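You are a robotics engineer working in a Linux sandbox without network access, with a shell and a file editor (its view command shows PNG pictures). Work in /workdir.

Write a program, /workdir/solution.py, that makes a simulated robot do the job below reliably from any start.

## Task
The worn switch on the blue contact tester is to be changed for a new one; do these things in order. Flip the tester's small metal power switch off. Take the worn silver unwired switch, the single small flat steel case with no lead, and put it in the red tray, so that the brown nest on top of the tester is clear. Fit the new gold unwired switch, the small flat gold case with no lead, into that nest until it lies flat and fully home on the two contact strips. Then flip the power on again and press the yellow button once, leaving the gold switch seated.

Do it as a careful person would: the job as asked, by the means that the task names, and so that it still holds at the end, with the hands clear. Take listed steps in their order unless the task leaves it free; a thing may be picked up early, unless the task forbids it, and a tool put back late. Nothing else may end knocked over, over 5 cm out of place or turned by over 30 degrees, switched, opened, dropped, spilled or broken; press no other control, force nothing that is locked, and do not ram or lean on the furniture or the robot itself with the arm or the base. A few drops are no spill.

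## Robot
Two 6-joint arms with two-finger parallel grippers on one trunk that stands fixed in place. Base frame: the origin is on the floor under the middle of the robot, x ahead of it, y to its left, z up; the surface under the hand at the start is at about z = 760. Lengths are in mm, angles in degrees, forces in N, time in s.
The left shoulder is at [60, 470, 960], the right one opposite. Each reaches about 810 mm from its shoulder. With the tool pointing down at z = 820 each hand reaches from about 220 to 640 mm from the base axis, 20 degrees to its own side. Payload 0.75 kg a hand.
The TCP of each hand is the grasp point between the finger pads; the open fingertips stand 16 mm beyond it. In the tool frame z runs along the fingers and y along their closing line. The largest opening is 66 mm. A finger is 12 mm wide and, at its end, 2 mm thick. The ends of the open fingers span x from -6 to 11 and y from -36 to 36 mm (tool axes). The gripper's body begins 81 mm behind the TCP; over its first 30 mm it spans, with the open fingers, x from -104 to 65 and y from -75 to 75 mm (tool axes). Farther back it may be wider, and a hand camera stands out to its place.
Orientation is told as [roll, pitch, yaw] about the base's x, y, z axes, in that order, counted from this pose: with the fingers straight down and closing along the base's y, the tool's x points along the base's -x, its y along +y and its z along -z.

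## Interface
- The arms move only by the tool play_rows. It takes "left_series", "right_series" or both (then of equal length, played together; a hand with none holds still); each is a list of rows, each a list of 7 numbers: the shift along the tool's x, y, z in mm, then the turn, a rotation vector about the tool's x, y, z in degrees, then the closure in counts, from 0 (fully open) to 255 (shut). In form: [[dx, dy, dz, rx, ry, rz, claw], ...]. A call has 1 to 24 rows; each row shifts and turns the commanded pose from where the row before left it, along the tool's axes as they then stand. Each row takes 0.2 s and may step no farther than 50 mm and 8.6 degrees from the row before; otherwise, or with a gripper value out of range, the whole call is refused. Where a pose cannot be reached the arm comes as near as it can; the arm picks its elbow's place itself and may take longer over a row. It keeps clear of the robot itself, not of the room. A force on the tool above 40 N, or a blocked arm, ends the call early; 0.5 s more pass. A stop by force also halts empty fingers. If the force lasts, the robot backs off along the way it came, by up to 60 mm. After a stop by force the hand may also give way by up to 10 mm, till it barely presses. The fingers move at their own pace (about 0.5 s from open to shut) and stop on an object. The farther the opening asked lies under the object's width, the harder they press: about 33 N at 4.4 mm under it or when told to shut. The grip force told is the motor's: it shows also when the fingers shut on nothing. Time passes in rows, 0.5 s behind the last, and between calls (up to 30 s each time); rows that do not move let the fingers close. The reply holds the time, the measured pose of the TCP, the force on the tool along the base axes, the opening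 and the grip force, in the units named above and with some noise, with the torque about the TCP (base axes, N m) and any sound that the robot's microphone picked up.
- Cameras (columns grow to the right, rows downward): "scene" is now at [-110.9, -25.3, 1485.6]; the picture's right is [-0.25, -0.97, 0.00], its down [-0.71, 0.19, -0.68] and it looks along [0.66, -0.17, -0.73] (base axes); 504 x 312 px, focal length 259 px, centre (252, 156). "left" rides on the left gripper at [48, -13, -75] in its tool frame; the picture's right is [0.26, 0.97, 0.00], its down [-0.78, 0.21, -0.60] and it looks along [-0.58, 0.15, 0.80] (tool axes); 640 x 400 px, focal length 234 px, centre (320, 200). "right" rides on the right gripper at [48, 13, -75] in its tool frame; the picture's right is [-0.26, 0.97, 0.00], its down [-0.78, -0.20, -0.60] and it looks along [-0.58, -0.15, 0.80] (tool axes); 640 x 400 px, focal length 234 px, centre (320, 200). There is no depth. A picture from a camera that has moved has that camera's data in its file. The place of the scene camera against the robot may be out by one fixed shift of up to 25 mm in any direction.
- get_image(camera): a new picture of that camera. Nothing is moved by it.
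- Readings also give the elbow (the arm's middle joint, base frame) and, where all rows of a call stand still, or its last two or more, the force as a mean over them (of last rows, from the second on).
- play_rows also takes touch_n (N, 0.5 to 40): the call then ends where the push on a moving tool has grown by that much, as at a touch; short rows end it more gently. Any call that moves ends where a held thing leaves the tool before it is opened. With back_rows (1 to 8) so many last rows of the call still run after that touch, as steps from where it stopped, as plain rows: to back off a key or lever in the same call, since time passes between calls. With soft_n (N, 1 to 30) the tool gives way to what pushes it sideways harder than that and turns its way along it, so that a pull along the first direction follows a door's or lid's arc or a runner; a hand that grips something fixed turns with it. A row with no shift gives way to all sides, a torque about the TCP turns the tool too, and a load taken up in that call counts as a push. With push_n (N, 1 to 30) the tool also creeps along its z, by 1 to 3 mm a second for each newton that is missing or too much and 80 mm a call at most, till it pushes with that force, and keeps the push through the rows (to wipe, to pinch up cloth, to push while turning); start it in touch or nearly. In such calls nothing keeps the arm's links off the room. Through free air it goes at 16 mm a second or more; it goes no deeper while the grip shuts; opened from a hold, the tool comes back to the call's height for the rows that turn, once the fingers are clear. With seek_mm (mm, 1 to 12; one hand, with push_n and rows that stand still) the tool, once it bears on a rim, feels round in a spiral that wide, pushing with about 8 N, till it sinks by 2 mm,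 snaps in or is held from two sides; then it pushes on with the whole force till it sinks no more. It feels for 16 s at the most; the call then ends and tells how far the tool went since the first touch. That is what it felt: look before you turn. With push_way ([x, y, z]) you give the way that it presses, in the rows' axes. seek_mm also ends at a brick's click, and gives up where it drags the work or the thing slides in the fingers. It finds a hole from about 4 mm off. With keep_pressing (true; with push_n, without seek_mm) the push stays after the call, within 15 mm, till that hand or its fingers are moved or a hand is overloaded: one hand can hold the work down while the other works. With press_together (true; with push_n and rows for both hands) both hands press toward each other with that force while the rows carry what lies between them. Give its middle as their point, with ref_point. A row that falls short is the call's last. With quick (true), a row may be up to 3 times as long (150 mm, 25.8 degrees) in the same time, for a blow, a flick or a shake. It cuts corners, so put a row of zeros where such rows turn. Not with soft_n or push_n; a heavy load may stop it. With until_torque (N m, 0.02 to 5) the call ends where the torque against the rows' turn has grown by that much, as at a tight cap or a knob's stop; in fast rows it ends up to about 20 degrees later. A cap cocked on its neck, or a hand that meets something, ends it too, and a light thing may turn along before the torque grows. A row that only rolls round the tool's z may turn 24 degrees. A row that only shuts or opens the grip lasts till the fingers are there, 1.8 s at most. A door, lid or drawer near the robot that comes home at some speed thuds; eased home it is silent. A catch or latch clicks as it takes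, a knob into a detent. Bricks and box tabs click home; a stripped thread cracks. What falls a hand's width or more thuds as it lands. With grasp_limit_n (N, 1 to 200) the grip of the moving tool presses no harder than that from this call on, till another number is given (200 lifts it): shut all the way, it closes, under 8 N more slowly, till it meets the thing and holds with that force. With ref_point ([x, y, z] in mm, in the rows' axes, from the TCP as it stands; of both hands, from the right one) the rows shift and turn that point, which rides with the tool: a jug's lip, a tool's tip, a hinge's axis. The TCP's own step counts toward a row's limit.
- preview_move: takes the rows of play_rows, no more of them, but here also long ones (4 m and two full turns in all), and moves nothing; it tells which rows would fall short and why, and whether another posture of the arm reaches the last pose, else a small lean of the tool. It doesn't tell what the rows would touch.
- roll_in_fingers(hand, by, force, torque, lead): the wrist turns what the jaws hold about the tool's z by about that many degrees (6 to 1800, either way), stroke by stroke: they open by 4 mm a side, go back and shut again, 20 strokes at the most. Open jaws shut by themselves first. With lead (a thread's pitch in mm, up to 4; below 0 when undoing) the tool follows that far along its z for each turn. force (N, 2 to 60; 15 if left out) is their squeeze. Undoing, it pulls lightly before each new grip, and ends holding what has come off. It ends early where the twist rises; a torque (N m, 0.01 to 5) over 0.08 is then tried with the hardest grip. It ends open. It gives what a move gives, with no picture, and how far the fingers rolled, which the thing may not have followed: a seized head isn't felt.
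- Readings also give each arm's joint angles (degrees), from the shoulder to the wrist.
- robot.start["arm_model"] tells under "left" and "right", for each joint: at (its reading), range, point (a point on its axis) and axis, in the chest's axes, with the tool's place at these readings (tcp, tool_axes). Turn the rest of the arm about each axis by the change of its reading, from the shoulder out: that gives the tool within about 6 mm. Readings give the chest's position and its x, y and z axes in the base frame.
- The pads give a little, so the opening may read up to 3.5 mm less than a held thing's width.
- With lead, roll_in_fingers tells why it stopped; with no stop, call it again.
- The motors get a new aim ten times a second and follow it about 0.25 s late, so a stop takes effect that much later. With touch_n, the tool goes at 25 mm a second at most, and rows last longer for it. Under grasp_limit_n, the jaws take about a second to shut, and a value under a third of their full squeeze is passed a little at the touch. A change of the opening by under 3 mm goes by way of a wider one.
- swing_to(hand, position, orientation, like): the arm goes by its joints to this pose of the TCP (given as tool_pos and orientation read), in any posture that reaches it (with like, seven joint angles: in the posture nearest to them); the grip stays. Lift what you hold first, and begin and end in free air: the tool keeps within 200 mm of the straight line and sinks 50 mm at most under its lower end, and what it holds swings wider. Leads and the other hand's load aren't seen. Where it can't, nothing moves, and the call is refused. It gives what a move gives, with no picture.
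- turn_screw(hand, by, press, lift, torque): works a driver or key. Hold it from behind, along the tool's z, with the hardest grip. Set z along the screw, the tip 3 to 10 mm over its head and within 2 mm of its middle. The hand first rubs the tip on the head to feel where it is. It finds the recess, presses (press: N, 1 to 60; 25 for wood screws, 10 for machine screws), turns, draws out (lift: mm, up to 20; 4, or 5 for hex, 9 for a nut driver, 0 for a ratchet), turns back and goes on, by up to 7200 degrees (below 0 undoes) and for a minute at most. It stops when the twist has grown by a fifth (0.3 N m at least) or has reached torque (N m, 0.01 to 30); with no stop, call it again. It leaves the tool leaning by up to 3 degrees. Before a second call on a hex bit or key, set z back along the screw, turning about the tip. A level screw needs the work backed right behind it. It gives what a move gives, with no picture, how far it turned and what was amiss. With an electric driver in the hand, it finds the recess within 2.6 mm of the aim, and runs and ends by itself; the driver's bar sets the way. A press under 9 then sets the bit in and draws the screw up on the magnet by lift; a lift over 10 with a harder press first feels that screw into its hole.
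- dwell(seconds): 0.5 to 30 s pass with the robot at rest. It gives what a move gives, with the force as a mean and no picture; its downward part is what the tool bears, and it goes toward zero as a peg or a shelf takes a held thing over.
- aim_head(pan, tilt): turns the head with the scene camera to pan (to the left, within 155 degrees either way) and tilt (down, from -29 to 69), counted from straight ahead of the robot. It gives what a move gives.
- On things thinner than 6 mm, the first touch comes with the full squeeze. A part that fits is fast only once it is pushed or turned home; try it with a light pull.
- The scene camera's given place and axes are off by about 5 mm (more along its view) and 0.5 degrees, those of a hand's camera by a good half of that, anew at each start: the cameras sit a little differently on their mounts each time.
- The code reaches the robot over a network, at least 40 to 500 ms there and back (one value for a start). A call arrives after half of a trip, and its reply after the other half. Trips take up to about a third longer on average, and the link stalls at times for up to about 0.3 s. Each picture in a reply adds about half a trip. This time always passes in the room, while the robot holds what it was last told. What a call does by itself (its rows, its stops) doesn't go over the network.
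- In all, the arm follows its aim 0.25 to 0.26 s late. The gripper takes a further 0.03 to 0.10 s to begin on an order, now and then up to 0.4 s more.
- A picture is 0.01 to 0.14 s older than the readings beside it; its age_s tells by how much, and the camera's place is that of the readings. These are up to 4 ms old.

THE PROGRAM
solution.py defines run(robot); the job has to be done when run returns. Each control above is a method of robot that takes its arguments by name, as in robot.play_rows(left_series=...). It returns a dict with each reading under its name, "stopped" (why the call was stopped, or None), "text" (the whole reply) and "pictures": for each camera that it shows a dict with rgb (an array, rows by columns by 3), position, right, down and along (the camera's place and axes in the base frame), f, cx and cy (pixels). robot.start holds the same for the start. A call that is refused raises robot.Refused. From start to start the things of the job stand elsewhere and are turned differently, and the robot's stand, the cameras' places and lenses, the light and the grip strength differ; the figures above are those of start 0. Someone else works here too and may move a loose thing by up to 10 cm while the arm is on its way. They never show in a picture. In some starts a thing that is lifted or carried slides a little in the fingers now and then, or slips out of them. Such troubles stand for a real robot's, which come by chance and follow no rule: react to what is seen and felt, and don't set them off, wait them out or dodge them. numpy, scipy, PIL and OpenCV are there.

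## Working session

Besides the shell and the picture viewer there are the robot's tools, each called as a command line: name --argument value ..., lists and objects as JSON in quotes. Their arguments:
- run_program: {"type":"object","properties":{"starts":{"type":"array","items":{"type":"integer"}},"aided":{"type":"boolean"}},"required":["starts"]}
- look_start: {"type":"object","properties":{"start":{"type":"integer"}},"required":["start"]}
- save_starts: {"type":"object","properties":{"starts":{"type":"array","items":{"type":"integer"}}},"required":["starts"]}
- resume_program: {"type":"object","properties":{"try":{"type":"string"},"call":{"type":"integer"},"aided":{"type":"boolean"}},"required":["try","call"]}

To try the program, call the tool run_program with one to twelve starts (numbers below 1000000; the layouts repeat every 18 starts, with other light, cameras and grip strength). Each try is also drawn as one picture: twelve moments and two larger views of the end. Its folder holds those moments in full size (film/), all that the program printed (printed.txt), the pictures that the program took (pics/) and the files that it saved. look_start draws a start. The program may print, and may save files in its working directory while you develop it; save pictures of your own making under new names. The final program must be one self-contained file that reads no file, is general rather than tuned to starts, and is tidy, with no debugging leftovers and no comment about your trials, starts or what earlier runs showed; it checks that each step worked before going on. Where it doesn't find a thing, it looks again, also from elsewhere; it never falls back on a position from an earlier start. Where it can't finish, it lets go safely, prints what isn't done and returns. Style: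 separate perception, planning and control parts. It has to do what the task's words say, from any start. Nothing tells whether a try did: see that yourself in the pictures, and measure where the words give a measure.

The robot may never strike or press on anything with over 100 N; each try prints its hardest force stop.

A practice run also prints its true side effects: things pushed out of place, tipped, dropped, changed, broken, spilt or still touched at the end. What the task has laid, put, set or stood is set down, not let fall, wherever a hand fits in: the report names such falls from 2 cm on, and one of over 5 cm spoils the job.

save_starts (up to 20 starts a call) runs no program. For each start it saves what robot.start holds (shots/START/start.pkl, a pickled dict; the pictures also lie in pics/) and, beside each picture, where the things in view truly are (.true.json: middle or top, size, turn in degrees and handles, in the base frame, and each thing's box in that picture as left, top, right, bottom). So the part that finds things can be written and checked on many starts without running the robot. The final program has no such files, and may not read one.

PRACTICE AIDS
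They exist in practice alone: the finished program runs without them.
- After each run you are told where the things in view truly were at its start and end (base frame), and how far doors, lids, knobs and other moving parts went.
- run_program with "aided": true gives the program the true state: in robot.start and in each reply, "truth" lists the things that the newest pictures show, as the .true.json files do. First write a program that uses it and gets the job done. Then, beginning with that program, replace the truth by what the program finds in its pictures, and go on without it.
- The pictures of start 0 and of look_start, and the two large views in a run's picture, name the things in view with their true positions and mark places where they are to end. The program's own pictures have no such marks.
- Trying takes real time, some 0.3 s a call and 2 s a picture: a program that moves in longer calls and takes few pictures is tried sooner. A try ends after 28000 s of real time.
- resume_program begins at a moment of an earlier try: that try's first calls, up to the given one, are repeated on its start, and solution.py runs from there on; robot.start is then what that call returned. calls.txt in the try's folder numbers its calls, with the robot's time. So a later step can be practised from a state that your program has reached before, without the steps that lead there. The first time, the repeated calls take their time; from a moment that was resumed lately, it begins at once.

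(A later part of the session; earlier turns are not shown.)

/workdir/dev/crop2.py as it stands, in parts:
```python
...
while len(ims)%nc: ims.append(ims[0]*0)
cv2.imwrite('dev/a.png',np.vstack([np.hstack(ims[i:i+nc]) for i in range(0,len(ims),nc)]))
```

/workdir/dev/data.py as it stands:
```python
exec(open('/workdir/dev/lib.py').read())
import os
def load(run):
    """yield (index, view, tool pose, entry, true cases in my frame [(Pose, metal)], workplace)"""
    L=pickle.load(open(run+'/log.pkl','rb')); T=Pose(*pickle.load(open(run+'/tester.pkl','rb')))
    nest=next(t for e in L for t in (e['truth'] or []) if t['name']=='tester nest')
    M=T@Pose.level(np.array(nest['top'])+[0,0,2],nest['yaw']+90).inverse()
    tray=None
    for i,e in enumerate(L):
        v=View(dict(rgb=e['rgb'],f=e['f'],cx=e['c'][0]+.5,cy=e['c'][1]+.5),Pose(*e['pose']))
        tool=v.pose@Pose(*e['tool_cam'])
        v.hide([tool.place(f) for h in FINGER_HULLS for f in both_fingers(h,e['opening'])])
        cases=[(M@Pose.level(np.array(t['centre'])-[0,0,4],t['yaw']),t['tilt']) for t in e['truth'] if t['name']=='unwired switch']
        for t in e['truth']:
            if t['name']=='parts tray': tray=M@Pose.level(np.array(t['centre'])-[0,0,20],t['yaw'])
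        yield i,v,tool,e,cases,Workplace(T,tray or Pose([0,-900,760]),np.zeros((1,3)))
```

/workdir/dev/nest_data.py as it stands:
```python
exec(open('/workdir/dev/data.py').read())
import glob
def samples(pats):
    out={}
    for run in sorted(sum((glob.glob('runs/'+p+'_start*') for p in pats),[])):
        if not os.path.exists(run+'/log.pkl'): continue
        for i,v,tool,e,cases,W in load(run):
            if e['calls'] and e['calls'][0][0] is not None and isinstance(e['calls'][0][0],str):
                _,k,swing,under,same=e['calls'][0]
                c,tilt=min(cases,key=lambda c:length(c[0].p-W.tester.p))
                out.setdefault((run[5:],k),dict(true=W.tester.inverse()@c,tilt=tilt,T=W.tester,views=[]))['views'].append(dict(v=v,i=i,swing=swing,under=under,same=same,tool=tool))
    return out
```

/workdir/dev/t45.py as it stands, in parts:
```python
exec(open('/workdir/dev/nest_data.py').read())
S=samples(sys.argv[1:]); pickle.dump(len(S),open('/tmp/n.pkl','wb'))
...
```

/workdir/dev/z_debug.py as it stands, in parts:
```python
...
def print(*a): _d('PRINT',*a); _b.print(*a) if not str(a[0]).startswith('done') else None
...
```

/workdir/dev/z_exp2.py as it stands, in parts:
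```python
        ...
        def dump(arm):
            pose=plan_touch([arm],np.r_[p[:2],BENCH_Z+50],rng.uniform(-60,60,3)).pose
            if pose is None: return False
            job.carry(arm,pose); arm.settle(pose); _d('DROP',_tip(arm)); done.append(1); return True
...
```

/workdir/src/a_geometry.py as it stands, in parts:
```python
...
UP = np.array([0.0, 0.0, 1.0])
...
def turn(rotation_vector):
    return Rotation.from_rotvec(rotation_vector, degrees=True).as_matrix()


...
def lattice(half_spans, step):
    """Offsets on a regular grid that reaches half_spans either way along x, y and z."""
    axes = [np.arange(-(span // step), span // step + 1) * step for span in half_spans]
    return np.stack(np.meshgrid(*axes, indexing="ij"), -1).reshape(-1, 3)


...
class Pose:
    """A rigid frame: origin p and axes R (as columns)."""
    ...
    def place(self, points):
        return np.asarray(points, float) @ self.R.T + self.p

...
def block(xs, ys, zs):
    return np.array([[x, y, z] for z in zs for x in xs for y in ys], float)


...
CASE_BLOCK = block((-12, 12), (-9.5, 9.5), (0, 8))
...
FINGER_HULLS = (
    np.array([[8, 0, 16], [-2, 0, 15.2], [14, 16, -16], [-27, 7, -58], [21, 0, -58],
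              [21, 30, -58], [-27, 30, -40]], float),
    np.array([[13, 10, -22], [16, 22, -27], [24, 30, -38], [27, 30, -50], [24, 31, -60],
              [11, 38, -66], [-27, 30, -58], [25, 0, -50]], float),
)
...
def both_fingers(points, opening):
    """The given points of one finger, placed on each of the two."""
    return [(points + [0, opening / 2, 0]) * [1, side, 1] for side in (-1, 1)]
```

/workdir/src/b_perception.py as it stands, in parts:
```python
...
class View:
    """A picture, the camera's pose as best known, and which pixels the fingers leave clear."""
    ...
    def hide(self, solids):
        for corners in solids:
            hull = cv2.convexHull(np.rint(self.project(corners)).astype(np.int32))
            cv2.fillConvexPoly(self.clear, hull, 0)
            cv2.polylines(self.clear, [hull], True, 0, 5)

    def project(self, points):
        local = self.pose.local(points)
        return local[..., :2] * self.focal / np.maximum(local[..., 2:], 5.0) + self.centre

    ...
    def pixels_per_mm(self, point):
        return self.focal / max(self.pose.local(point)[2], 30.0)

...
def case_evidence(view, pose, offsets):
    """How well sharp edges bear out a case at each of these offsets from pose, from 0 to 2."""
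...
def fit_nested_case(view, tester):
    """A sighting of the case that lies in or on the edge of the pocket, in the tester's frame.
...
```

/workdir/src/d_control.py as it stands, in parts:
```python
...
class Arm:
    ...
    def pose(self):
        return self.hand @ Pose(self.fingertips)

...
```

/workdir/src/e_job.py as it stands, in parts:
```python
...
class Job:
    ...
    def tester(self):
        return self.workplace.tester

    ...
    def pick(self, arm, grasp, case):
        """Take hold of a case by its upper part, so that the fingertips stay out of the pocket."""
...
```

```bash
cd /workdir; cat > dev/t46.py <<'E'
exec(open('/workdir/dev/nest_data.py').read())
S=samples(['029'])
def rest(t,tilt):
    return t
ims=[]
for name in sys.argv[1].split(','):
    st,k=name.split('.'); s=S[('029_start'+st,int(k))]
    for j in eval(sys.argv[2]):
        w=s['views'][j]; v=w['v']; T=s['T']
        px=v.project(T.place([0,0,2])); h=26*v.pixels_per_mm(T.p); H=160; sc=H/h
        M=np.array([[-sc,0,H+sc*px[0]],[0,-sc,H+sc*px[1]]])
        im=cv2.warpAffine(np.ascontiguousarray(v.rgb[:,:,::-1].astype(np.uint8)),M,(2*H,2*H),flags=cv2.INTER_CUBIC)
        def dots(pts,col):
            for q in v.project(pts): cv2.circle(im,tuple(int(round(x)) for x in M@[*q,1]),2,col,-1)
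        dots(T.place(block((-12.5,12.5),(-15,15),[0])),(255,255,0))
        c=fit_nested_case(v,T); dots((T@c.pose).place(CASE_BLOCK[4:]),(0,0,255))
        t=s['true'].p
        cv2.putText(im,f"{name} T{t[0]:+.0f},{t[1]:+.0f} t{s['tilt']:.0f} F{c.pose.p[0]:+.1f},{c.pose.p[1]:+.1f}",(3,16),0,0.5,(0,255,255),1); ims.append(im)
nc=4
cv2.imwrite('dev/a.png',np.vstack([np.hstack(ims[i:i+nc]) for i in range(0,len(ims),nc)]))
E
python3 dev/t46.py 17.5,36.2,21.7 0,2,3,4
```

```text
(no output)
```

View /workdir/dev/a.png

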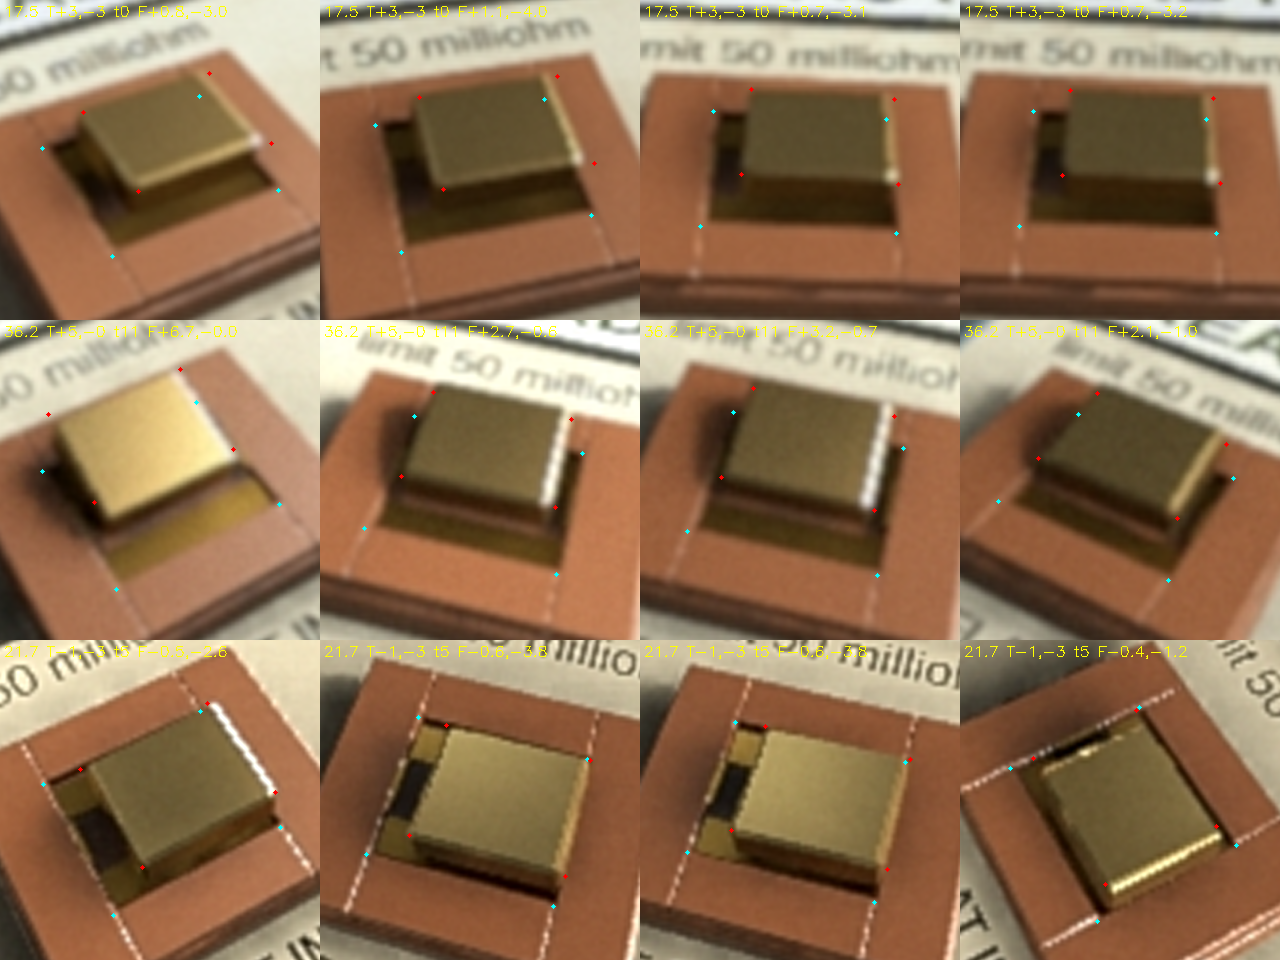

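```bash
cd /workdir; cat > dev/t47.py <<'E'
exec(open('/workdir/dev/nest_data.py').read())
S=samples(sys.argv[1:])
# add the failed try
for i,v,tool,e,cases,W in []: pass
L=pickle.load(open('runs/028_start37/log.pkl','rb')); T=Pose(*pickle.load(open('runs/028_start37/tester.pkl','rb')))
vs=[]
for i in (22,23,24,27):
    e=L[i]; v=View(dict(rgb=e['rgb'],f=e['f'],cx=e['c'][0]+.5,cy=e['c'][1]+.5),Pose(*e['pose'])); tool=v.pose@Pose(*e['tool_cam'])
    v.hide([tool.place(f) for h in FINGER_HULLS for f in both_fingers(h,e['opening'])]); vs.append(dict(v=v,swing=0,under=0,same=True))
S[('028_start37',9)]=dict(true=Pose([-3,0,-1]),tilt=10,T=T,views=vs)
FAM=[((0,0,-2),(0,0,0)),((0,0,-1.35),(0,-10,0)),((0,0,-1.35),(0,10,0)),((0,0,-1),(5,0,0)),((0,0,-1),(-5,0,0))]
offs=lattice((9,9,0),0.5)
out={}
for key,s in S.items():
    T=s['T']; E=[]
    for w in s['views']:
        E.append([[case_evidence(w['v'],T@Pose(p,turn(r)@turn(UP*yaw)),offs@T.R.T) for yaw in range(82,99,4)] for p,r in FAM])
    out[key]=dict(E=np.array(E,np.float32),true=s['true'].p,tilt=s['tilt'],meta=[(w['swing'],w['under'],w['same']) for w in s['views']])
pickle.dump((offs,out),open('/tmp/ev.pkl','wb'))
E
time python3 dev/t47.py 029
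cat > dev/t48.py <<'E'
import pickle,numpy as np,sys
from scipy.ndimage import maximum_filter
np.set_printoptions(precision=2,suppress=True,linewidth=200)
offs,D=pickle.load(open('/tmp/ev.pkl','rb')); x,y=offs[:,0],offs[:,1]; n=37
tol=float(sys.argv[1]); pick=eval(sys.argv[2]); mf=int(sys.argv[3])
ok=np.array([(abs(x)<=3+tol)&(abs(y)<=3+tol),x>=3-tol,x<=-3+tol,y>=3-tol,y<=-3+tol])
rows=[]
for key,d in D.items():
    idx=[i for i,m in enumerate(d['meta']) if pick(m)] if key[1]!=9 else [0,1,2]
    E=d['E'][idx]; sh=E.shape
    E=maximum_filter(E.reshape(*sh[:3],n,n),(1,1,1,mf,mf)).reshape(sh).mean(0).max(1)
    E=np.where(ok,E,0); best=E.max(1); o=offs[E[0].argmax()]
    rows.append((best[0]-best[1:].max(),f"{key[0][4:]}.{key[1]} T{d['true'][0]:+.0f},{d['true'][1]:+.0f} t{d['tilt']:.0f} flat {o[:2]} {best}",d['tilt']>2 or abs(d['true'][:2]).max()>4))
for m,l,bad in sorted(rows): print(f"{m:+.2f}",'BAD ' if bad else 'good',l)
E
python3 dev/t48.py 0.5 'lambda m:m[1]==0' 2
```

```text
-0.47 BAD  start26.5 T+4,-8 t0 flat [-1.5  1. ] [0.76 1.12 0.75 0.72 1.23]
-0.45 BAD  start26.7 T+5,-8 t0 flat [ 3.5 -3.5] [0.74 1.14 0.74 0.71 1.19]
-0.38 BAD  start21.5 T+4,-2 t10 flat [ 3.5 -2. ] [0.91 1.29 0.53 0.72 1.22]
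-0.37 BAD  start21.2 T+5,-1 t10 flat [ 3.5 -1. ] [0.93 1.3  0.52 1.   1.13]
-0.21 BAD  start36.6 T+2,-7 t6 flat [ 3.  -3.5] [0.76 0.94 0.68 0.55 0.97]
-0.20 BAD  start26.6 T+3,-6 t6 flat [ 2.5 -3.5] [0.99 1.17 0.73 0.72 1.19]
-0.19 BAD  start26.4 T+5,+3 t10 flat [3.5 3. ] [1.16 1.35 0.67 1.26 0.73]
-0.19 BAD  start36.2 T+5,-0 t11 flat [3.5 0. ] [1.01 1.2  0.55 1.02 0.89]
-0.16 BAD  start17.6 T+2,-5 t5 flat [ 2.  -3.5] [0.94 1.09 0.69 0.6  1.05]
-0.15 BAD  start17.2 T+5,-2 t10 flat [ 3. -2.] [1.09 1.24 0.64 0.95 1.16]
-0.04 BAD  start36.4 T+2,+3 t5 flat [3.5 3.5] [1.06 1.08 0.63 1.11 0.64]
-0.04 good start17.5 T+3,-3 t0 flat [ 2. -3.] [1.07 1.04 0.75 0.82 1.11]
-0.04 BAD  start37.9 T-3,+0 t10 flat [-1.5 -1. ] [1.07 0.9  1.11 0.96 0.91]
-0.04 BAD  start21.6 T+0,-5 t5 flat [ 1.  -3.5] [1.1  1.03 0.94 0.56 1.14]
-0.03 BAD  start21.4 T+0,+4 t5 flat [1.5 3.5] [1.11 1.12 0.84 1.14 0.54]
-0.02 good start36.5 T+3,-3 t0 flat [ 3.  -3.5] [1.03 1.05 0.72 0.67 1.01]
-0.01 BAD  start17.4 T+2,+3 t5 flat [2.5 2.5] [1.12 1.13 0.72 1.1  0.63]
-0.00 good start17.0 T-3,+0 t0 flat [-3.  0.] [1.05 0.96 1.02 1.06 0.82]
+0.00 good start26.0 T-3,-0 t0 flat [-3.  -0.5] [1.18 1.03 1.18 1.1  0.88]
+0.01 good start26.1 T+3,-2 t0 flat [ 3.  -2.5] [1.16 1.15 0.78 0.81 1.12]
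+0.01 BAD  start17.3 T-5,+1 t10 flat [-2.5  1. ] [1.08 0.85 1.07 1.03 0.82]
+0.02 BAD  start17.7 T+0,-5 t5 flat [ 0.5 -3.5] [1.1  1.02 0.91 0.61 1.08]
+0.02 good start26.2 T+3,-0 t0 flat [ 2.5 -1. ] [1.16 1.14 0.82 1.07 0.98]
+0.02 good start17.1 T+0,+0 t0 flat [ 0.  -0.5] [1.13 1.05 0.94 1.11 0.86]
+0.03 good start36.7 T-1,-2 t0 flat [-0.5 -3. ] [1.1  0.9  0.92 0.78 1.08]
+0.04 good start36.0 T-2,-1 t0 flat [-1.  -2.5] [1.12 0.91 0.96 0.78 1.08]
+0.04 BAD  start21.7 T-1,-3 t5 flat [ 0. -3.] [1.19 1.02 1.05 0.67 1.15]
+0.04 BAD  start26.3 T-4,+1 t10 flat [-2.  1.] [1.27 0.92 1.23 1.16 0.91]
+0.07 good start36.3 T-2,+1 t0 flat [-2.  -0.5] [1.15 0.89 1.09 0.99 0.85]
+0.08 good start36.1 T-2,+1 t0 flat [-1.5  0. ] [1.11 0.88 1.03 0.95 0.8 ]
+0.11 good start21.0 T-3,+0 t0 flat [-2.  -0.5] [1.4  0.91 1.22 1.29 1.04]
+0.12 good start21.1 T-1,+0 t0 flat [-1.  -0.5] [1.27 1.04 1.11 1.15 1.13]
+0.18 good start21.3 T-2,-1 t0 flat [-2.  -1.5] [1.39 1.   1.21 1.12 1.21]
real	1m6.105s
user	1m4.391s
sys	0m1.795s
```

```bash
cd /workdir && ls && ls src dev runs && wc -l src/* && cat src/e_job.py
```

```text
__pycache__
dev
pics
runs
shots
solution.py
src
src_bak_020
src_bak_027
start0
dev:
a.png
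b.png
ba.py
base.py
build.sh
cams.pkl
cams2.pkl
crop.py
crop2.py
data.py
ed.py
err.pkl
expA.py
expB.py
expC.py
expD.py
expE.py
expF.py
fing.py
fitm.py
hyp.npy
id0.pkl
id1.pkl
kin.py
last.py
left.png
lib.py
lint.py
m2.py
mlog.py
mock.py
mont.py
mount.pkl
nest_data.py
o6.txt
right.png
scene_m0.png
scene_m1.png
sight.pkl
sum.sh
summ.py
t1.py
t10.py
t11.py
t12.py
t13.py
t14.py
t15.py
t16.py
t17.py
t18.py
t19.py
t2.py
t20.py
t21.py
t22.py
t23.py
t24.py
t25.py
t26.py
t3.py
t30.py
t31.py
t32.py
t33.py
t34.py
t35.py
t36.py
t37.py
t38.py
t39.py
t4.py
t40.py
t41.py
t42.py
t43.py
t44.py
t45.py
t46.py
t47.py
t48.py
t5.py
t6.py
t7.py
t8.py
t9.py
tr.sh
trays.pkl
z_debug.py
z_drop.py
z_exp1.py
z_exp2.py
z_exp3.py
z_exp4.py

runs:
002_start9
003_start0
004_start0
005_start0
006_start0
007_start0
007_start18
008_start0
009_start0
010_start0
011_start1
011_start2
012_start2
013_start2
013_start3
014_start2
014_start8
015_start0
015_start1
015_start4
015_start5
015_start6
015_start8
016_start1
017_start1
017_start5
017_start6
017_start9
018_start10
018_start11
018_start12
018_start13
018_start14
018_start7
019_start11
019_start14
019_start15
019_start16
019_start17
020_start16
020_start17
020_start20
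020_start22
020_start26
021_start22
022_start0
022_start16
022_start22
022_start6
023_start0
023_start17
023_start22
024_start0
024_start16
025_start0
025_start16
026_start0
026_start16
026_start22
027_start19
027_start21
027_start23
027_start24
027_start25
027_start27
028_start28
028_start29
028_start30
028_start31
028_start32
028_start33
028_start34
028_start35
028_start36
028_start37
028_start38
028_start39
029_start17
029_start21
029_start26
029_start33
029_start36
029_start37

src:
a_geometry.py
b_perception.py
c_planning.py
d_control.py
e_job.py
  181 src/a_geometry.py
  506 src/b_perception.py
  296 src/c_planning.py
  266 src/d_control.py
  521 src/e_job.py
 1770 total


# ======================================================================================
# The job
# ======================================================================================

OTHER = {"silver": "gold", "gold": "silver"}
SWINGS = (0, 0, 30, -45, 45)


class Trouble(Exception):
    """A step cannot be finished."""


class Mishap(Exception):
    """A case was missed or lost, and has to be looked for again."""


def expect(condition, otherwise):
    if not condition:
        raise Mishap(otherwise)


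class Job:
    """The steps of the job; each one looks at its own outcome before it returns."""

    def __init__(self, robot):
        self.robot = robot
        self.arms = [Arm(robot, side) for side in ("left", "right")]
        self.workplace = None
        self.leads = {}  # for each case, the places where it may lie, likeliest first

    @property
    def tester(self):
        return self.workplace.tester

    # ---- looking ----

    def survey(self):
        """Find the tray and the tester from above, then the tester exactly with a hand's camera."""
        for pan, tilt in ((0, 47), (20, 42), (-20, 52), (0, 35)):
            for arm in self.arms:
                arm.park()
            self.robot.aim_head(pan=pan, tilt=tilt)
            picture = self.robot.get_image(camera="scene")["pictures"]["scene"]
            view = View(picture, camera_pose(picture))
            tray = find_tray(view, Pose([400, 0, BENCH_Z]), 400)
            if tray is None:
                continue
            view.hide([tray.place(TRAY_BLOCK * 1.15)])
            for rough in search_tester(view):
                tester = self.confirm_tester(rough)
                if tester is not None:
                    view.pose = view.pose.shifted(tester.p - rough.p)
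                    self.map_bench(view, tester, tray.shifted(tester.p - rough.p))
                    return
        raise Trouble("the tester and the red tray were not both found")

    def map_bench(self, view, tester, tray):
        """Note the clutter in a view from above, and the spots that may be the gold case."""
        view.hide([tester.place(HOUSING)])
        self.workplace = Workplace(tester, tray, find_clutter(view))
        spots = [spot for spot in find_spots(view, BENCH_Z + 4, WARM, 30, 20)
                 if not self.workplace.in_clutter(spot, 25)
                 and plan_touch(self.arms, spot, (-45, 0, 45)).cost < np.inf]
        self.leads = {"silver": [tester.p], "gold": spots[:4] or [tester.p]}

    def confirm_tester(self, rough):
        """The tester's level pose, by which all else is measured from here on, or None."""
        for swing in (0, -35):
            _, arm, pose = plan_vantage(self.arms, rough.place(TESTER_MIDDLE), 130, swing)
            if arm is None:
                break
            self.clear_way(arm)
            arm.travel(pose)
            seen = track_tester(arm.look(), rough, 45)
            if seen is not None:
                tester = Pose.level(np.r_[seen.p[:2], rough.p[2]], seen.yaw)
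                arm.correct(tester @ seen.inverse())
                return tester
        return None

    def clear_way(self, arm):
        for other in self.arms:
            if other is not arm:
                other.park()

    def use(self, arm):
        """Make way for an arm and, the first time, measure it against the tester."""
        self.clear_way(arm)
        if len(arm.calibration.sightings) < 2:
            self.view_tester(arm, height=120, swings=(30, -30, 0))
            self.view_tester(arm)

    def sight(self, arm):
        """A view for which the tester has set the arm's pose right; None if it is not made out."""
        view = arm.look()
        doubt = arm.calibration.doubt(arm.joints)
        seen = track_tester(view, self.tester, doubt) or track_tester(view, self.tester, 30)
        if seen is None:
            return None
        error = self.tester @ seen.inverse()
        arm.correct(error)
        view.pose = error @ view.pose
        return view

    def approach(self, arm, pose):
        """Go to a pose near the tester and measure the arm there, or else from farther back."""
        for back in (0, 45, 90):
            arm.travel(pose.shifted(-back * pose.R @ arm.mount.R[:, 2]))
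            if self.sight(arm):
                break
        if back:
            arm.travel(pose)

    def view_tester(self, arm, height=75, swings=(0, 30, -30), target=TESTER_MIDDLE):
        """A good view of the tester's top between the wide open fingers."""
        for attempt, swing in enumerate(swings):
            vantage = plan_vantage([arm], self.tester.place(target), height + 20 * attempt, swing)
            if vantage.cost == np.inf:
                continue
            arm.travel(vantage.pose)
            arm.grip(FULL_OPENING)
            view = self.sight(arm)
            if view is not None:
                return view
        raise Trouble(f"the {arm.side} camera does not make out the tester")

    def display(self, arm):
        for swings in ((0, 30, -30), (30, -30), (-30, 0)):
            view = self.view_tester(arm, swings=swings, target=DISPLAY_MIDDLE - [15, 0, 0])
            ink = read_display(view, self.tester)
            if ink is not None:
                return ink
        raise Trouble("the display cannot be read")

    def cases_near(self, view, point, span):
        """Sightings of cases round a point, each on whatever it would lie on there."""
        place, sightings = self.workplace, []
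        if not place.over_tester(point, -span):
            floor = BENCH_Z if place.over_tester(point) else place.support(point)
            found = find_cases(view, np.r_[point[:2], floor], span)
            sightings = [case for case in found if case.alone and place.open_floor(case.pose.p, -4)]
        if place.over_tester(point, span):
            for level in self.tester.p[2] + np.array([0, PANEL_Z]):
                found = find_cases(view, np.r_[point[:2], level], span)
                sightings += [case for case in found if abs(place.support(case.pose.p) - level) < 4]
        return sightings

    def resting_pose(self, view, case):
        """A sighted case's pose once it is moved along the line of sight onto what bears it."""
        place = self.workplace
        level = self.tester.p[2] + POCKET_Z if place.over_pocket(case.p) else place.support(case.p)
        return case.shifted((level - case.p[2]) * view.sight_line(case.p))

    def look_down(self, point, swing):
        """Take the handiest arm's camera over a point; returns the arm and its view, or None."""
        vantage = plan_vantage([arm for arm in self.arms if not arm.parked], point, 70, swing)
        if vantage.cost > 45:
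            vantage = plan_vantage(self.arms, point, 70, swing)
        if vantage.cost == np.inf:
            return None
        arm = vantage.arm
        self.use(arm)
        arm.travel(vantage.pose)
        arm.grip(FULL_OPENING)
        view = self.sight(arm) if self.workplace.over_tester(point, 30) else None
        return arm, view or arm.look()

    def candidates(self, view, point, metal):
        """What a view shows round a point that may be the silver or the gold case."""
        place = self.workplace
        if place.over_tray(point, 60):
            self.sight_tray(view)
        cases = self.cases_near(view, point, 130)
        others = [case.pose.p for case in cases] + [self.leads[OTHER[metal]][0]]
        view.hide([self.tester.place(HOUSING), self.tester.place(HEATER)])
        oddments = [Sighting(pose, 1.75, UNKNOWN, True)
                    for pose in find_oddments(view, np.r_[point[:2], BENCH_Z], 130)
                    if place.open_floor(pose.p, 12) and length((others - pose.p)[:, :2]).min() > 20]
        return [sighting._replace(pose=self.resting_pose(view, sighting.pose))
                for sighting in cases + oddments if may_be(sighting, metal, self.leads[metal])]

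    def locate(self, metal, tried):
        """Look for a case, settling for a fainter sighting the longer it takes, and doubting the
        places already tried; returns the sighting and the arm that looked last."""
        place, leads, found = self.workplace, self.leads[metal], []

        def promise(sighting):
            return (sighting.quality - length(sighting.pose.p - leads[0]) / 400
                    - 0.25 * sum(length(sighting.pose.p - point) < 10 for point in tried))

        for number, point in enumerate(search_pattern(leads)):
            if number > 0 and place.in_clutter(point, 60):
                continue
            looked = self.look_down(np.r_[point[:2], place.support(point)], SWINGS[number % 5])
            if looked is None:
                continue
            arm, view = looked
            found += self.candidates(view, point, metal)
            best = max(found, key=promise, default=None)
            if best and promise(best) > 1.8 - 0.08 * number:
                leads.insert(1, best.pose.p)
                return best, arm
        raise Trouble(f"the {metal} switch was not found")

    def sight_tray(self, view):
        """Note where the tray stands, if this view shows it."""
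        tray = find_tray(view, self.workplace.tray, 160)
        self.workplace.tray = tray or self.workplace.tray
        return tray is not None

    def locate_tray(self, arm):
        """Look for the tray beneath the case in the hand, first from where the hand is."""
        for number, point in enumerate([None, *search_pattern([self.workplace.tray.p])[:7]]):
            if point is not None:
                vantage = plan_vantage([arm], point, 160, (30, 0, -30)[number % 3], holding=True)
                if vantage.cost == np.inf:
                    continue
                self.carry(arm, vantage.pose)
            view = arm.look()
            view.hide([(arm.pose @ arm.load).place(CASE_BLOCK * 1.2)])
            if self.sight_tray(view):
                return True
        return False

    def silver_is_in_tray(self, arm, case):
        """Whether one and the same view shows the tray and this case within its walls."""
        return (self.workplace.over_tray(case.p, 60) and self.sight_tray(arm.look())
                and self.workplace.over_tray(case.p))

    def gold_is_seated(self, arm):
        """Whether the gold case lies inside all four walls of the pocket, and so on its floor."""
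        for swings in ((0, 30, -30), (-30, 30)):
            view = self.view_tester(arm, height=45, swings=swings, target=np.zeros(3))
            case = fit_nested_case(view, self.tester)
            if (case.quality > 1.4 and case.metal in ("gold", "glare")
                    and room_in_pocket(case.pose) > 0.4):
                return True
        return False

    # ---- the tester's controls ----

    def switch_power(self, on):
        """Flip the lever, each time a little farther, until the display is lit or blank."""
        headings = self.tester.yaw + np.array([-90, -75, -60, 60, 75, 90])
        cost, arm, pose = plan_touch(self.arms, self.tester.place(LEVER_PIVOT + 12 * UP), headings)
        if cost == np.inf:
            raise Trouble("the power switch is out of reach")
        self.use(arm)
        for height, beyond in ((17, 2), (16, 4), (14, 6), (12, 6)):
            self.flip_lever(arm, pose.R, 1 if on else -1, height, beyond)
            if shows_text(self.display(arm)) == on:
                return
        raise Trouble("the display does not follow the power switch")

    def flip_lever(self, arm, axes, way, height, beyond):
        """Draw the lever over with the pad of the finger behind it, at a height above its pivot
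        and to so far beyond its middle."""
        opening = 36.0
        behind = -np.sign(way * self.tester.R[:, 0] @ axes[:, 1])
        pad = TIP + [0, behind * opening / 2, -6]

        def pad_at(along, rise=0):
            point = self.tester.place(LEVER_PIVOT + [way * along, 0, height + rise])
            return Pose(point - axes @ pad, axes)

        self.approach(arm, pad_at(-20, 25))
        arm.grip(opening)
        arm.settle(pad_at(-20, 1), across=2.0, upright=3.0)
        self.sight(arm)
        arm.move(pad_at(-15))
        arm.settle(pad_at(-13), across=2.0)
        arm.move(pad_at(-5))
        arm.move(pad_at(beyond))
        arm.move(pad_at(-8, 5), pad_at(-8, 30))

    def press_button(self):
        """Press the button; press again only if it has neither clicked nor changed the display."""
        top = self.tester.place(BUTTON_TOP)
        cost, arm, pose = plan_touch(self.arms, top, range(-45, 46, 15))
        if cost == np.inf:
            raise Trouble("the yellow button is out of reach")
        self.use(arm)
        before = self.display(arm)
        clicks = arm.clicks
        for press in (8, 12, 16):
            self.approach(arm, pose.shifted(22 * UP))
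            arm.grip(0)
            arm.settle(pose.shifted(7 * UP), across=2.0)
            arm.move(pose.shifted(-4 * UP), press=press)
            arm.move(pose.shifted(30 * UP))
            if not same_text(before, self.display(arm)):
                return
            if arm.clicks > clicks:
                break
        raise Trouble("the display does not answer the yellow button")

    # ---- the cases ----

    def aim_at_case(self, arm, grasp, case, span):
        """Look at a case from close by; returns it and the grasp moved along with it."""
        on_tester = self.workplace.over_tester(case.p)
        view = self.sight(arm) if on_tester else arm.look()
        expect(view, "the tester was not made out")
        if on_tester and metal_of(view, case) == "glare":
            return case, grasp
        sightings = self.cases_near(view, case.p, span)
        expect(sightings, "the case was not seen there")
        seen = self.resting_pose(view, max(sightings, key=lambda sighting: sighting.quality).pose)
        turned = wrap(seen.yaw - case.yaw, 90)
        expect(abs(turned) < 25, "the case was seen turned")
        foot = np.r_[seen.p[:2], self.workplace.support(seen.p)]
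        return seen, stance(foot, heading_of(grasp) + turned, grasp.tilt)

    def feel_support(self, arm, grasp, case):
        """Set the open fingertips down beside a case to learn the hand's true height; returns
        how far the case then lies from where it was seen."""
        arm.settle(grasp.shifted(11 * UP), across=2.5, upright=4.0)
        sight = (arm.hand @ arm.mount).p - case.p
        rebound = arm.touch_down(grasp, 10)
        expect(rebound is not None, "the fingertips did not come down beside the case")
        rise = grasp.p[2] - arm.pose.p[2] + rebound
        expect(rise > -6, "the fingertips met something beside the case")
        arm.correct_height(rise)
        return rise * (UP - sight / sight[2])

    def pick(self, arm, grasp, case):
        """Take hold of a case by its upper part, so that the fingertips stay out of the pocket."""
        arm.grip(GRASP_OPENING)
        expect(arm.travel(grasp.shifted(30 * UP)), "the hand was stopped on its way to the case")
        case, grasp = self.aim_at_case(arm, grasp, case, 40)
        expect(arm.settle(grasp.shifted(13 * UP), across=2.5, upright=4.0), "the hand was stopped")
        case, grasp = self.aim_at_case(arm, grasp, case, 15)
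        if not self.workplace.over_nest(case.p):
            drift = self.feel_support(arm, grasp, case)
            case, grasp = case.shifted(drift), grasp.shifted(drift)
        height = max(1.8, case.p[2] + 3.0 - self.workplace.support(case.p))
        self.close_on(arm, grasp.shifted(height * UP), case)

    def close_on(self, arm, grasp, case):
        """Shut the fingers on a case, anew if the hand has crept up, and note how it is held."""
        for _ in range(3):
            arm.grip(GRASP_OPENING)
            arm.settle(grasp, across=2.0, upright=1.1)
            arm.grip(0)
            if arm.pose.p[2] < grasp.p[2] + 2:
                break
        arm.origin = arm.pose
        square = abs(wrap(heading_of(grasp) - case.yaw, 90)) < 8
        widest = CASE_SIZE[0] + 2 if square else length(CASE_SIZE)
        expect(CASE_SIZE[1] - 3.5 < arm.opening < widest, "the fingers did not close on the case")
        lengthwise = arm.opening + 1.3 > CASE_SIZE[:2].mean()
        arm.load = arm.pose.inverse() @ Pose.level(case.p, heading_of(arm.pose) + 90 * lengthwise)
        arm.load.p[1] = 0.0

    def topple(self, case):
        """Tip a case that stands on its edge onto its face, if there is room for that."""
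        cost, arm, start = plan_toppling(self.arms, self.workplace, case)
        if cost < np.inf:
            self.use(arm)
            arm.grip(0)
            if arm.travel(start.shifted(20 * UP)) and arm.settle(start, across=3.0, upright=3.0):
                arm.move(start.shifted((case.p - start.place(TIP)) * [2, 2, 0]))
            self.let_go(arm)

    def carry(self, arm, goal):
        for _ in range(3):
            whole = arm.travel(goal)
            expect(arm.holding, "the case slipped from the fingers")
            if whole:
                break

    def lower(self, arm, pose):
        """Bring the held case down until something bears it, near a pose of the tool."""
        self.carry(arm, pose.shifted(18 * UP))
        arm.settle(pose.shifted(14 * UP), across=4.0, upright=5.0)
        arm.touch_down(pose.shifted(4 * UP), 30)

    def let_go(self, arm):
        """Open the fingers a little from a hold, without wedging them, and draw them back."""
        if arm.holding:
            wanted = min(max(arm.opening + 10, 30), FULL_OPENING)
            arm.grip(wanted)
            if arm.opening < wanted - 2:
                arm.grip(arm.opening - 0.3)
        clear = arm.pose.shifted(14 * UP)
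        arm.move(clear, raised(clear))

    def lay_in_tray(self, arm):
        """Set the held case on the tray's floor; False if the tray is not found within reach."""
        place = self.workplace
        for _ in range(5):
            pose = plan_delivery(arm, place, place.tray_site())
            if pose is None:
                break
            expected = place.tray
            self.carry(arm, raised(pose))
            if not self.locate_tray(arm):
                break
            moved = place.tray.p - expected.p
            if length(moved) < 12 and abs(wrap(place.tray.yaw - expected.yaw, 180)) < 12:
                self.lower(arm, pose.shifted(moved))
                return True
        return False

    def aim_at_pocket(self, arm, axes, rebound=None):
        """The tool's pose that centres the held case in the pocket, and the room it has now.

        After a touch-down the rebound tells the case's height, which one view leaves in doubt.
        """
        view = self.sight(arm)
        expect(arm.holding, "the case slipped from the fingers")
        expect(view, "the tester was not made out")
        case = arm.pose @ fit_held_case(view, arm.pose, arm.load)
        if rebound is not None:
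            rise = POCKET_Z / 2 + rebound - self.tester.local(case.p)[2]
            case = case.shifted(rise * view.sight_line(case.p))
        arm.load = arm.pose.inverse() @ case
        goal = Pose(self.tester.place(POCKET_Z * UP) - axes @ arm.load.p, axes)
        return goal, room_in_pocket(self.tester.inverse() @ case)

    def seat(self, arm):
        """Press the held case into the pocket, steering by where it and the nest are seen."""
        pose = plan_delivery(arm, self.workplace, self.workplace.nest_site())
        if pose is None:
            return False
        self.carry(arm, pose.shifted(28 * UP))
        goal, _ = self.aim_at_pocket(arm, pose.R)
        arm.settle(goal.shifted(10 * UP))
        goal, _ = self.aim_at_pocket(arm, pose.R)
        for _ in range(5):
            arm.settle(goal.shifted(7 * UP), across=0.9)
            rebound = arm.touch_down(goal, 10)
            goal, room = self.aim_at_pocket(arm, pose.R, rebound)
            if rebound is not None and rebound < 1.5 and room > 1.2:
                break
        return True

    def lay_aside(self, arm, site):
        """Set the held case down at a site on the bench, or else where it was taken from."""
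        pose = plan_delivery(arm, self.workplace, site)
        self.lower(arm, arm.origin if pose is None else pose)

    def bring(self, metal, goal_site, deliver, arrived):
        """Take a case to its goal, from hand to hand by way of the bench if need be, and go on
        until it is seen there.  One that merely fell there is set down anew, if a hand fits in."""
        place, leads = self.workplace, self.leads[metal]
        tried, shunned, set_down = [], [], True
        for attempt in range(14):
            sighting, arm = self.locate(metal, tried)
            case = sighting.pose
            tried.append(case.p)
            there = arrived(arm, case)
            if there and (set_down or attempt > 7):
                return
            if sighting.metal == UNKNOWN:
                self.topple(case)
                continue
            handover = place.handover_site(self.leads[OTHER[metal]][0])
            (cost, arm, grasp), site = plan_transfer(
                self.arms, place, case, goal_site(), handover, shunned)
            if there and (cost > AWKWARD or site is handover):
                return
            if cost == np.inf:
                if sighting.quality > 1.9 and len(tried) > 1:
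                    raise Trouble(f"the {metal} switch lies where the fingers do not fit in")
                continue
            self.use(arm)
            shunned.append(grasp.R)
            try:
                self.pick(arm, grasp, case)
                tried, shunned = [], []
                if site is handover or not deliver(arm):
                    self.lay_aside(arm, handover)
            except Mishap as mishap:
                print(f"{metal} switch: {mishap}; looking again")
                self.unburden(arm)
            if not tried:
                leads[:], set_down = [arm.pose.place(TIP)], arm.holding
            self.let_go(arm)
        raise Trouble(f"the {metal} switch could not be put in its place")

    def unburden(self, arm):
        """If the hand holds a case aloft, put it back where it came from."""
        if arm.holding and arm.origin and length(arm.pose.p - arm.origin.p) > 5:
            with suppress(Mishap):
                self.lower(arm, arm.origin)

    def discard_silver(self):
        self.bring("silver", self.workplace.tray_site, self.lay_in_tray, self.silver_is_in_tray)

    def fit_gold(self):
        self.bring("gold", self.workplace.nest_site, self.seat,
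                   lambda arm, case: self.workplace.over_nest(case.p) and self.gold_is_seated(arm))

    def withdraw(self):
        for arm in self.arms:
            if arm.holding:
                self.unburden(arm)
                self.let_go(arm)
            arm.park()
            arm.grip(FULL_OPENING)


def run(robot):
    job = Job(robot)
    steps = [("find the tester", job.survey),
             ("switch the power off", lambda: job.switch_power(False)),
             ("put the silver switch in the red tray", job.discard_silver),
             ("seat the gold switch in the nest", job.fit_gold),
             ("switch the power on", lambda: job.switch_power(True)),
             ("press the yellow button", job.press_button)]
    try:
        while steps:
            steps[0][1]()
            print("done:", steps.pop(0)[0])
    except (Trouble, robot.Refused) as trouble:
        print(f"stopped because {trouble}; not done:", ", ".join(name for name, _ in steps))
    finally:
        job.withdraw()
```

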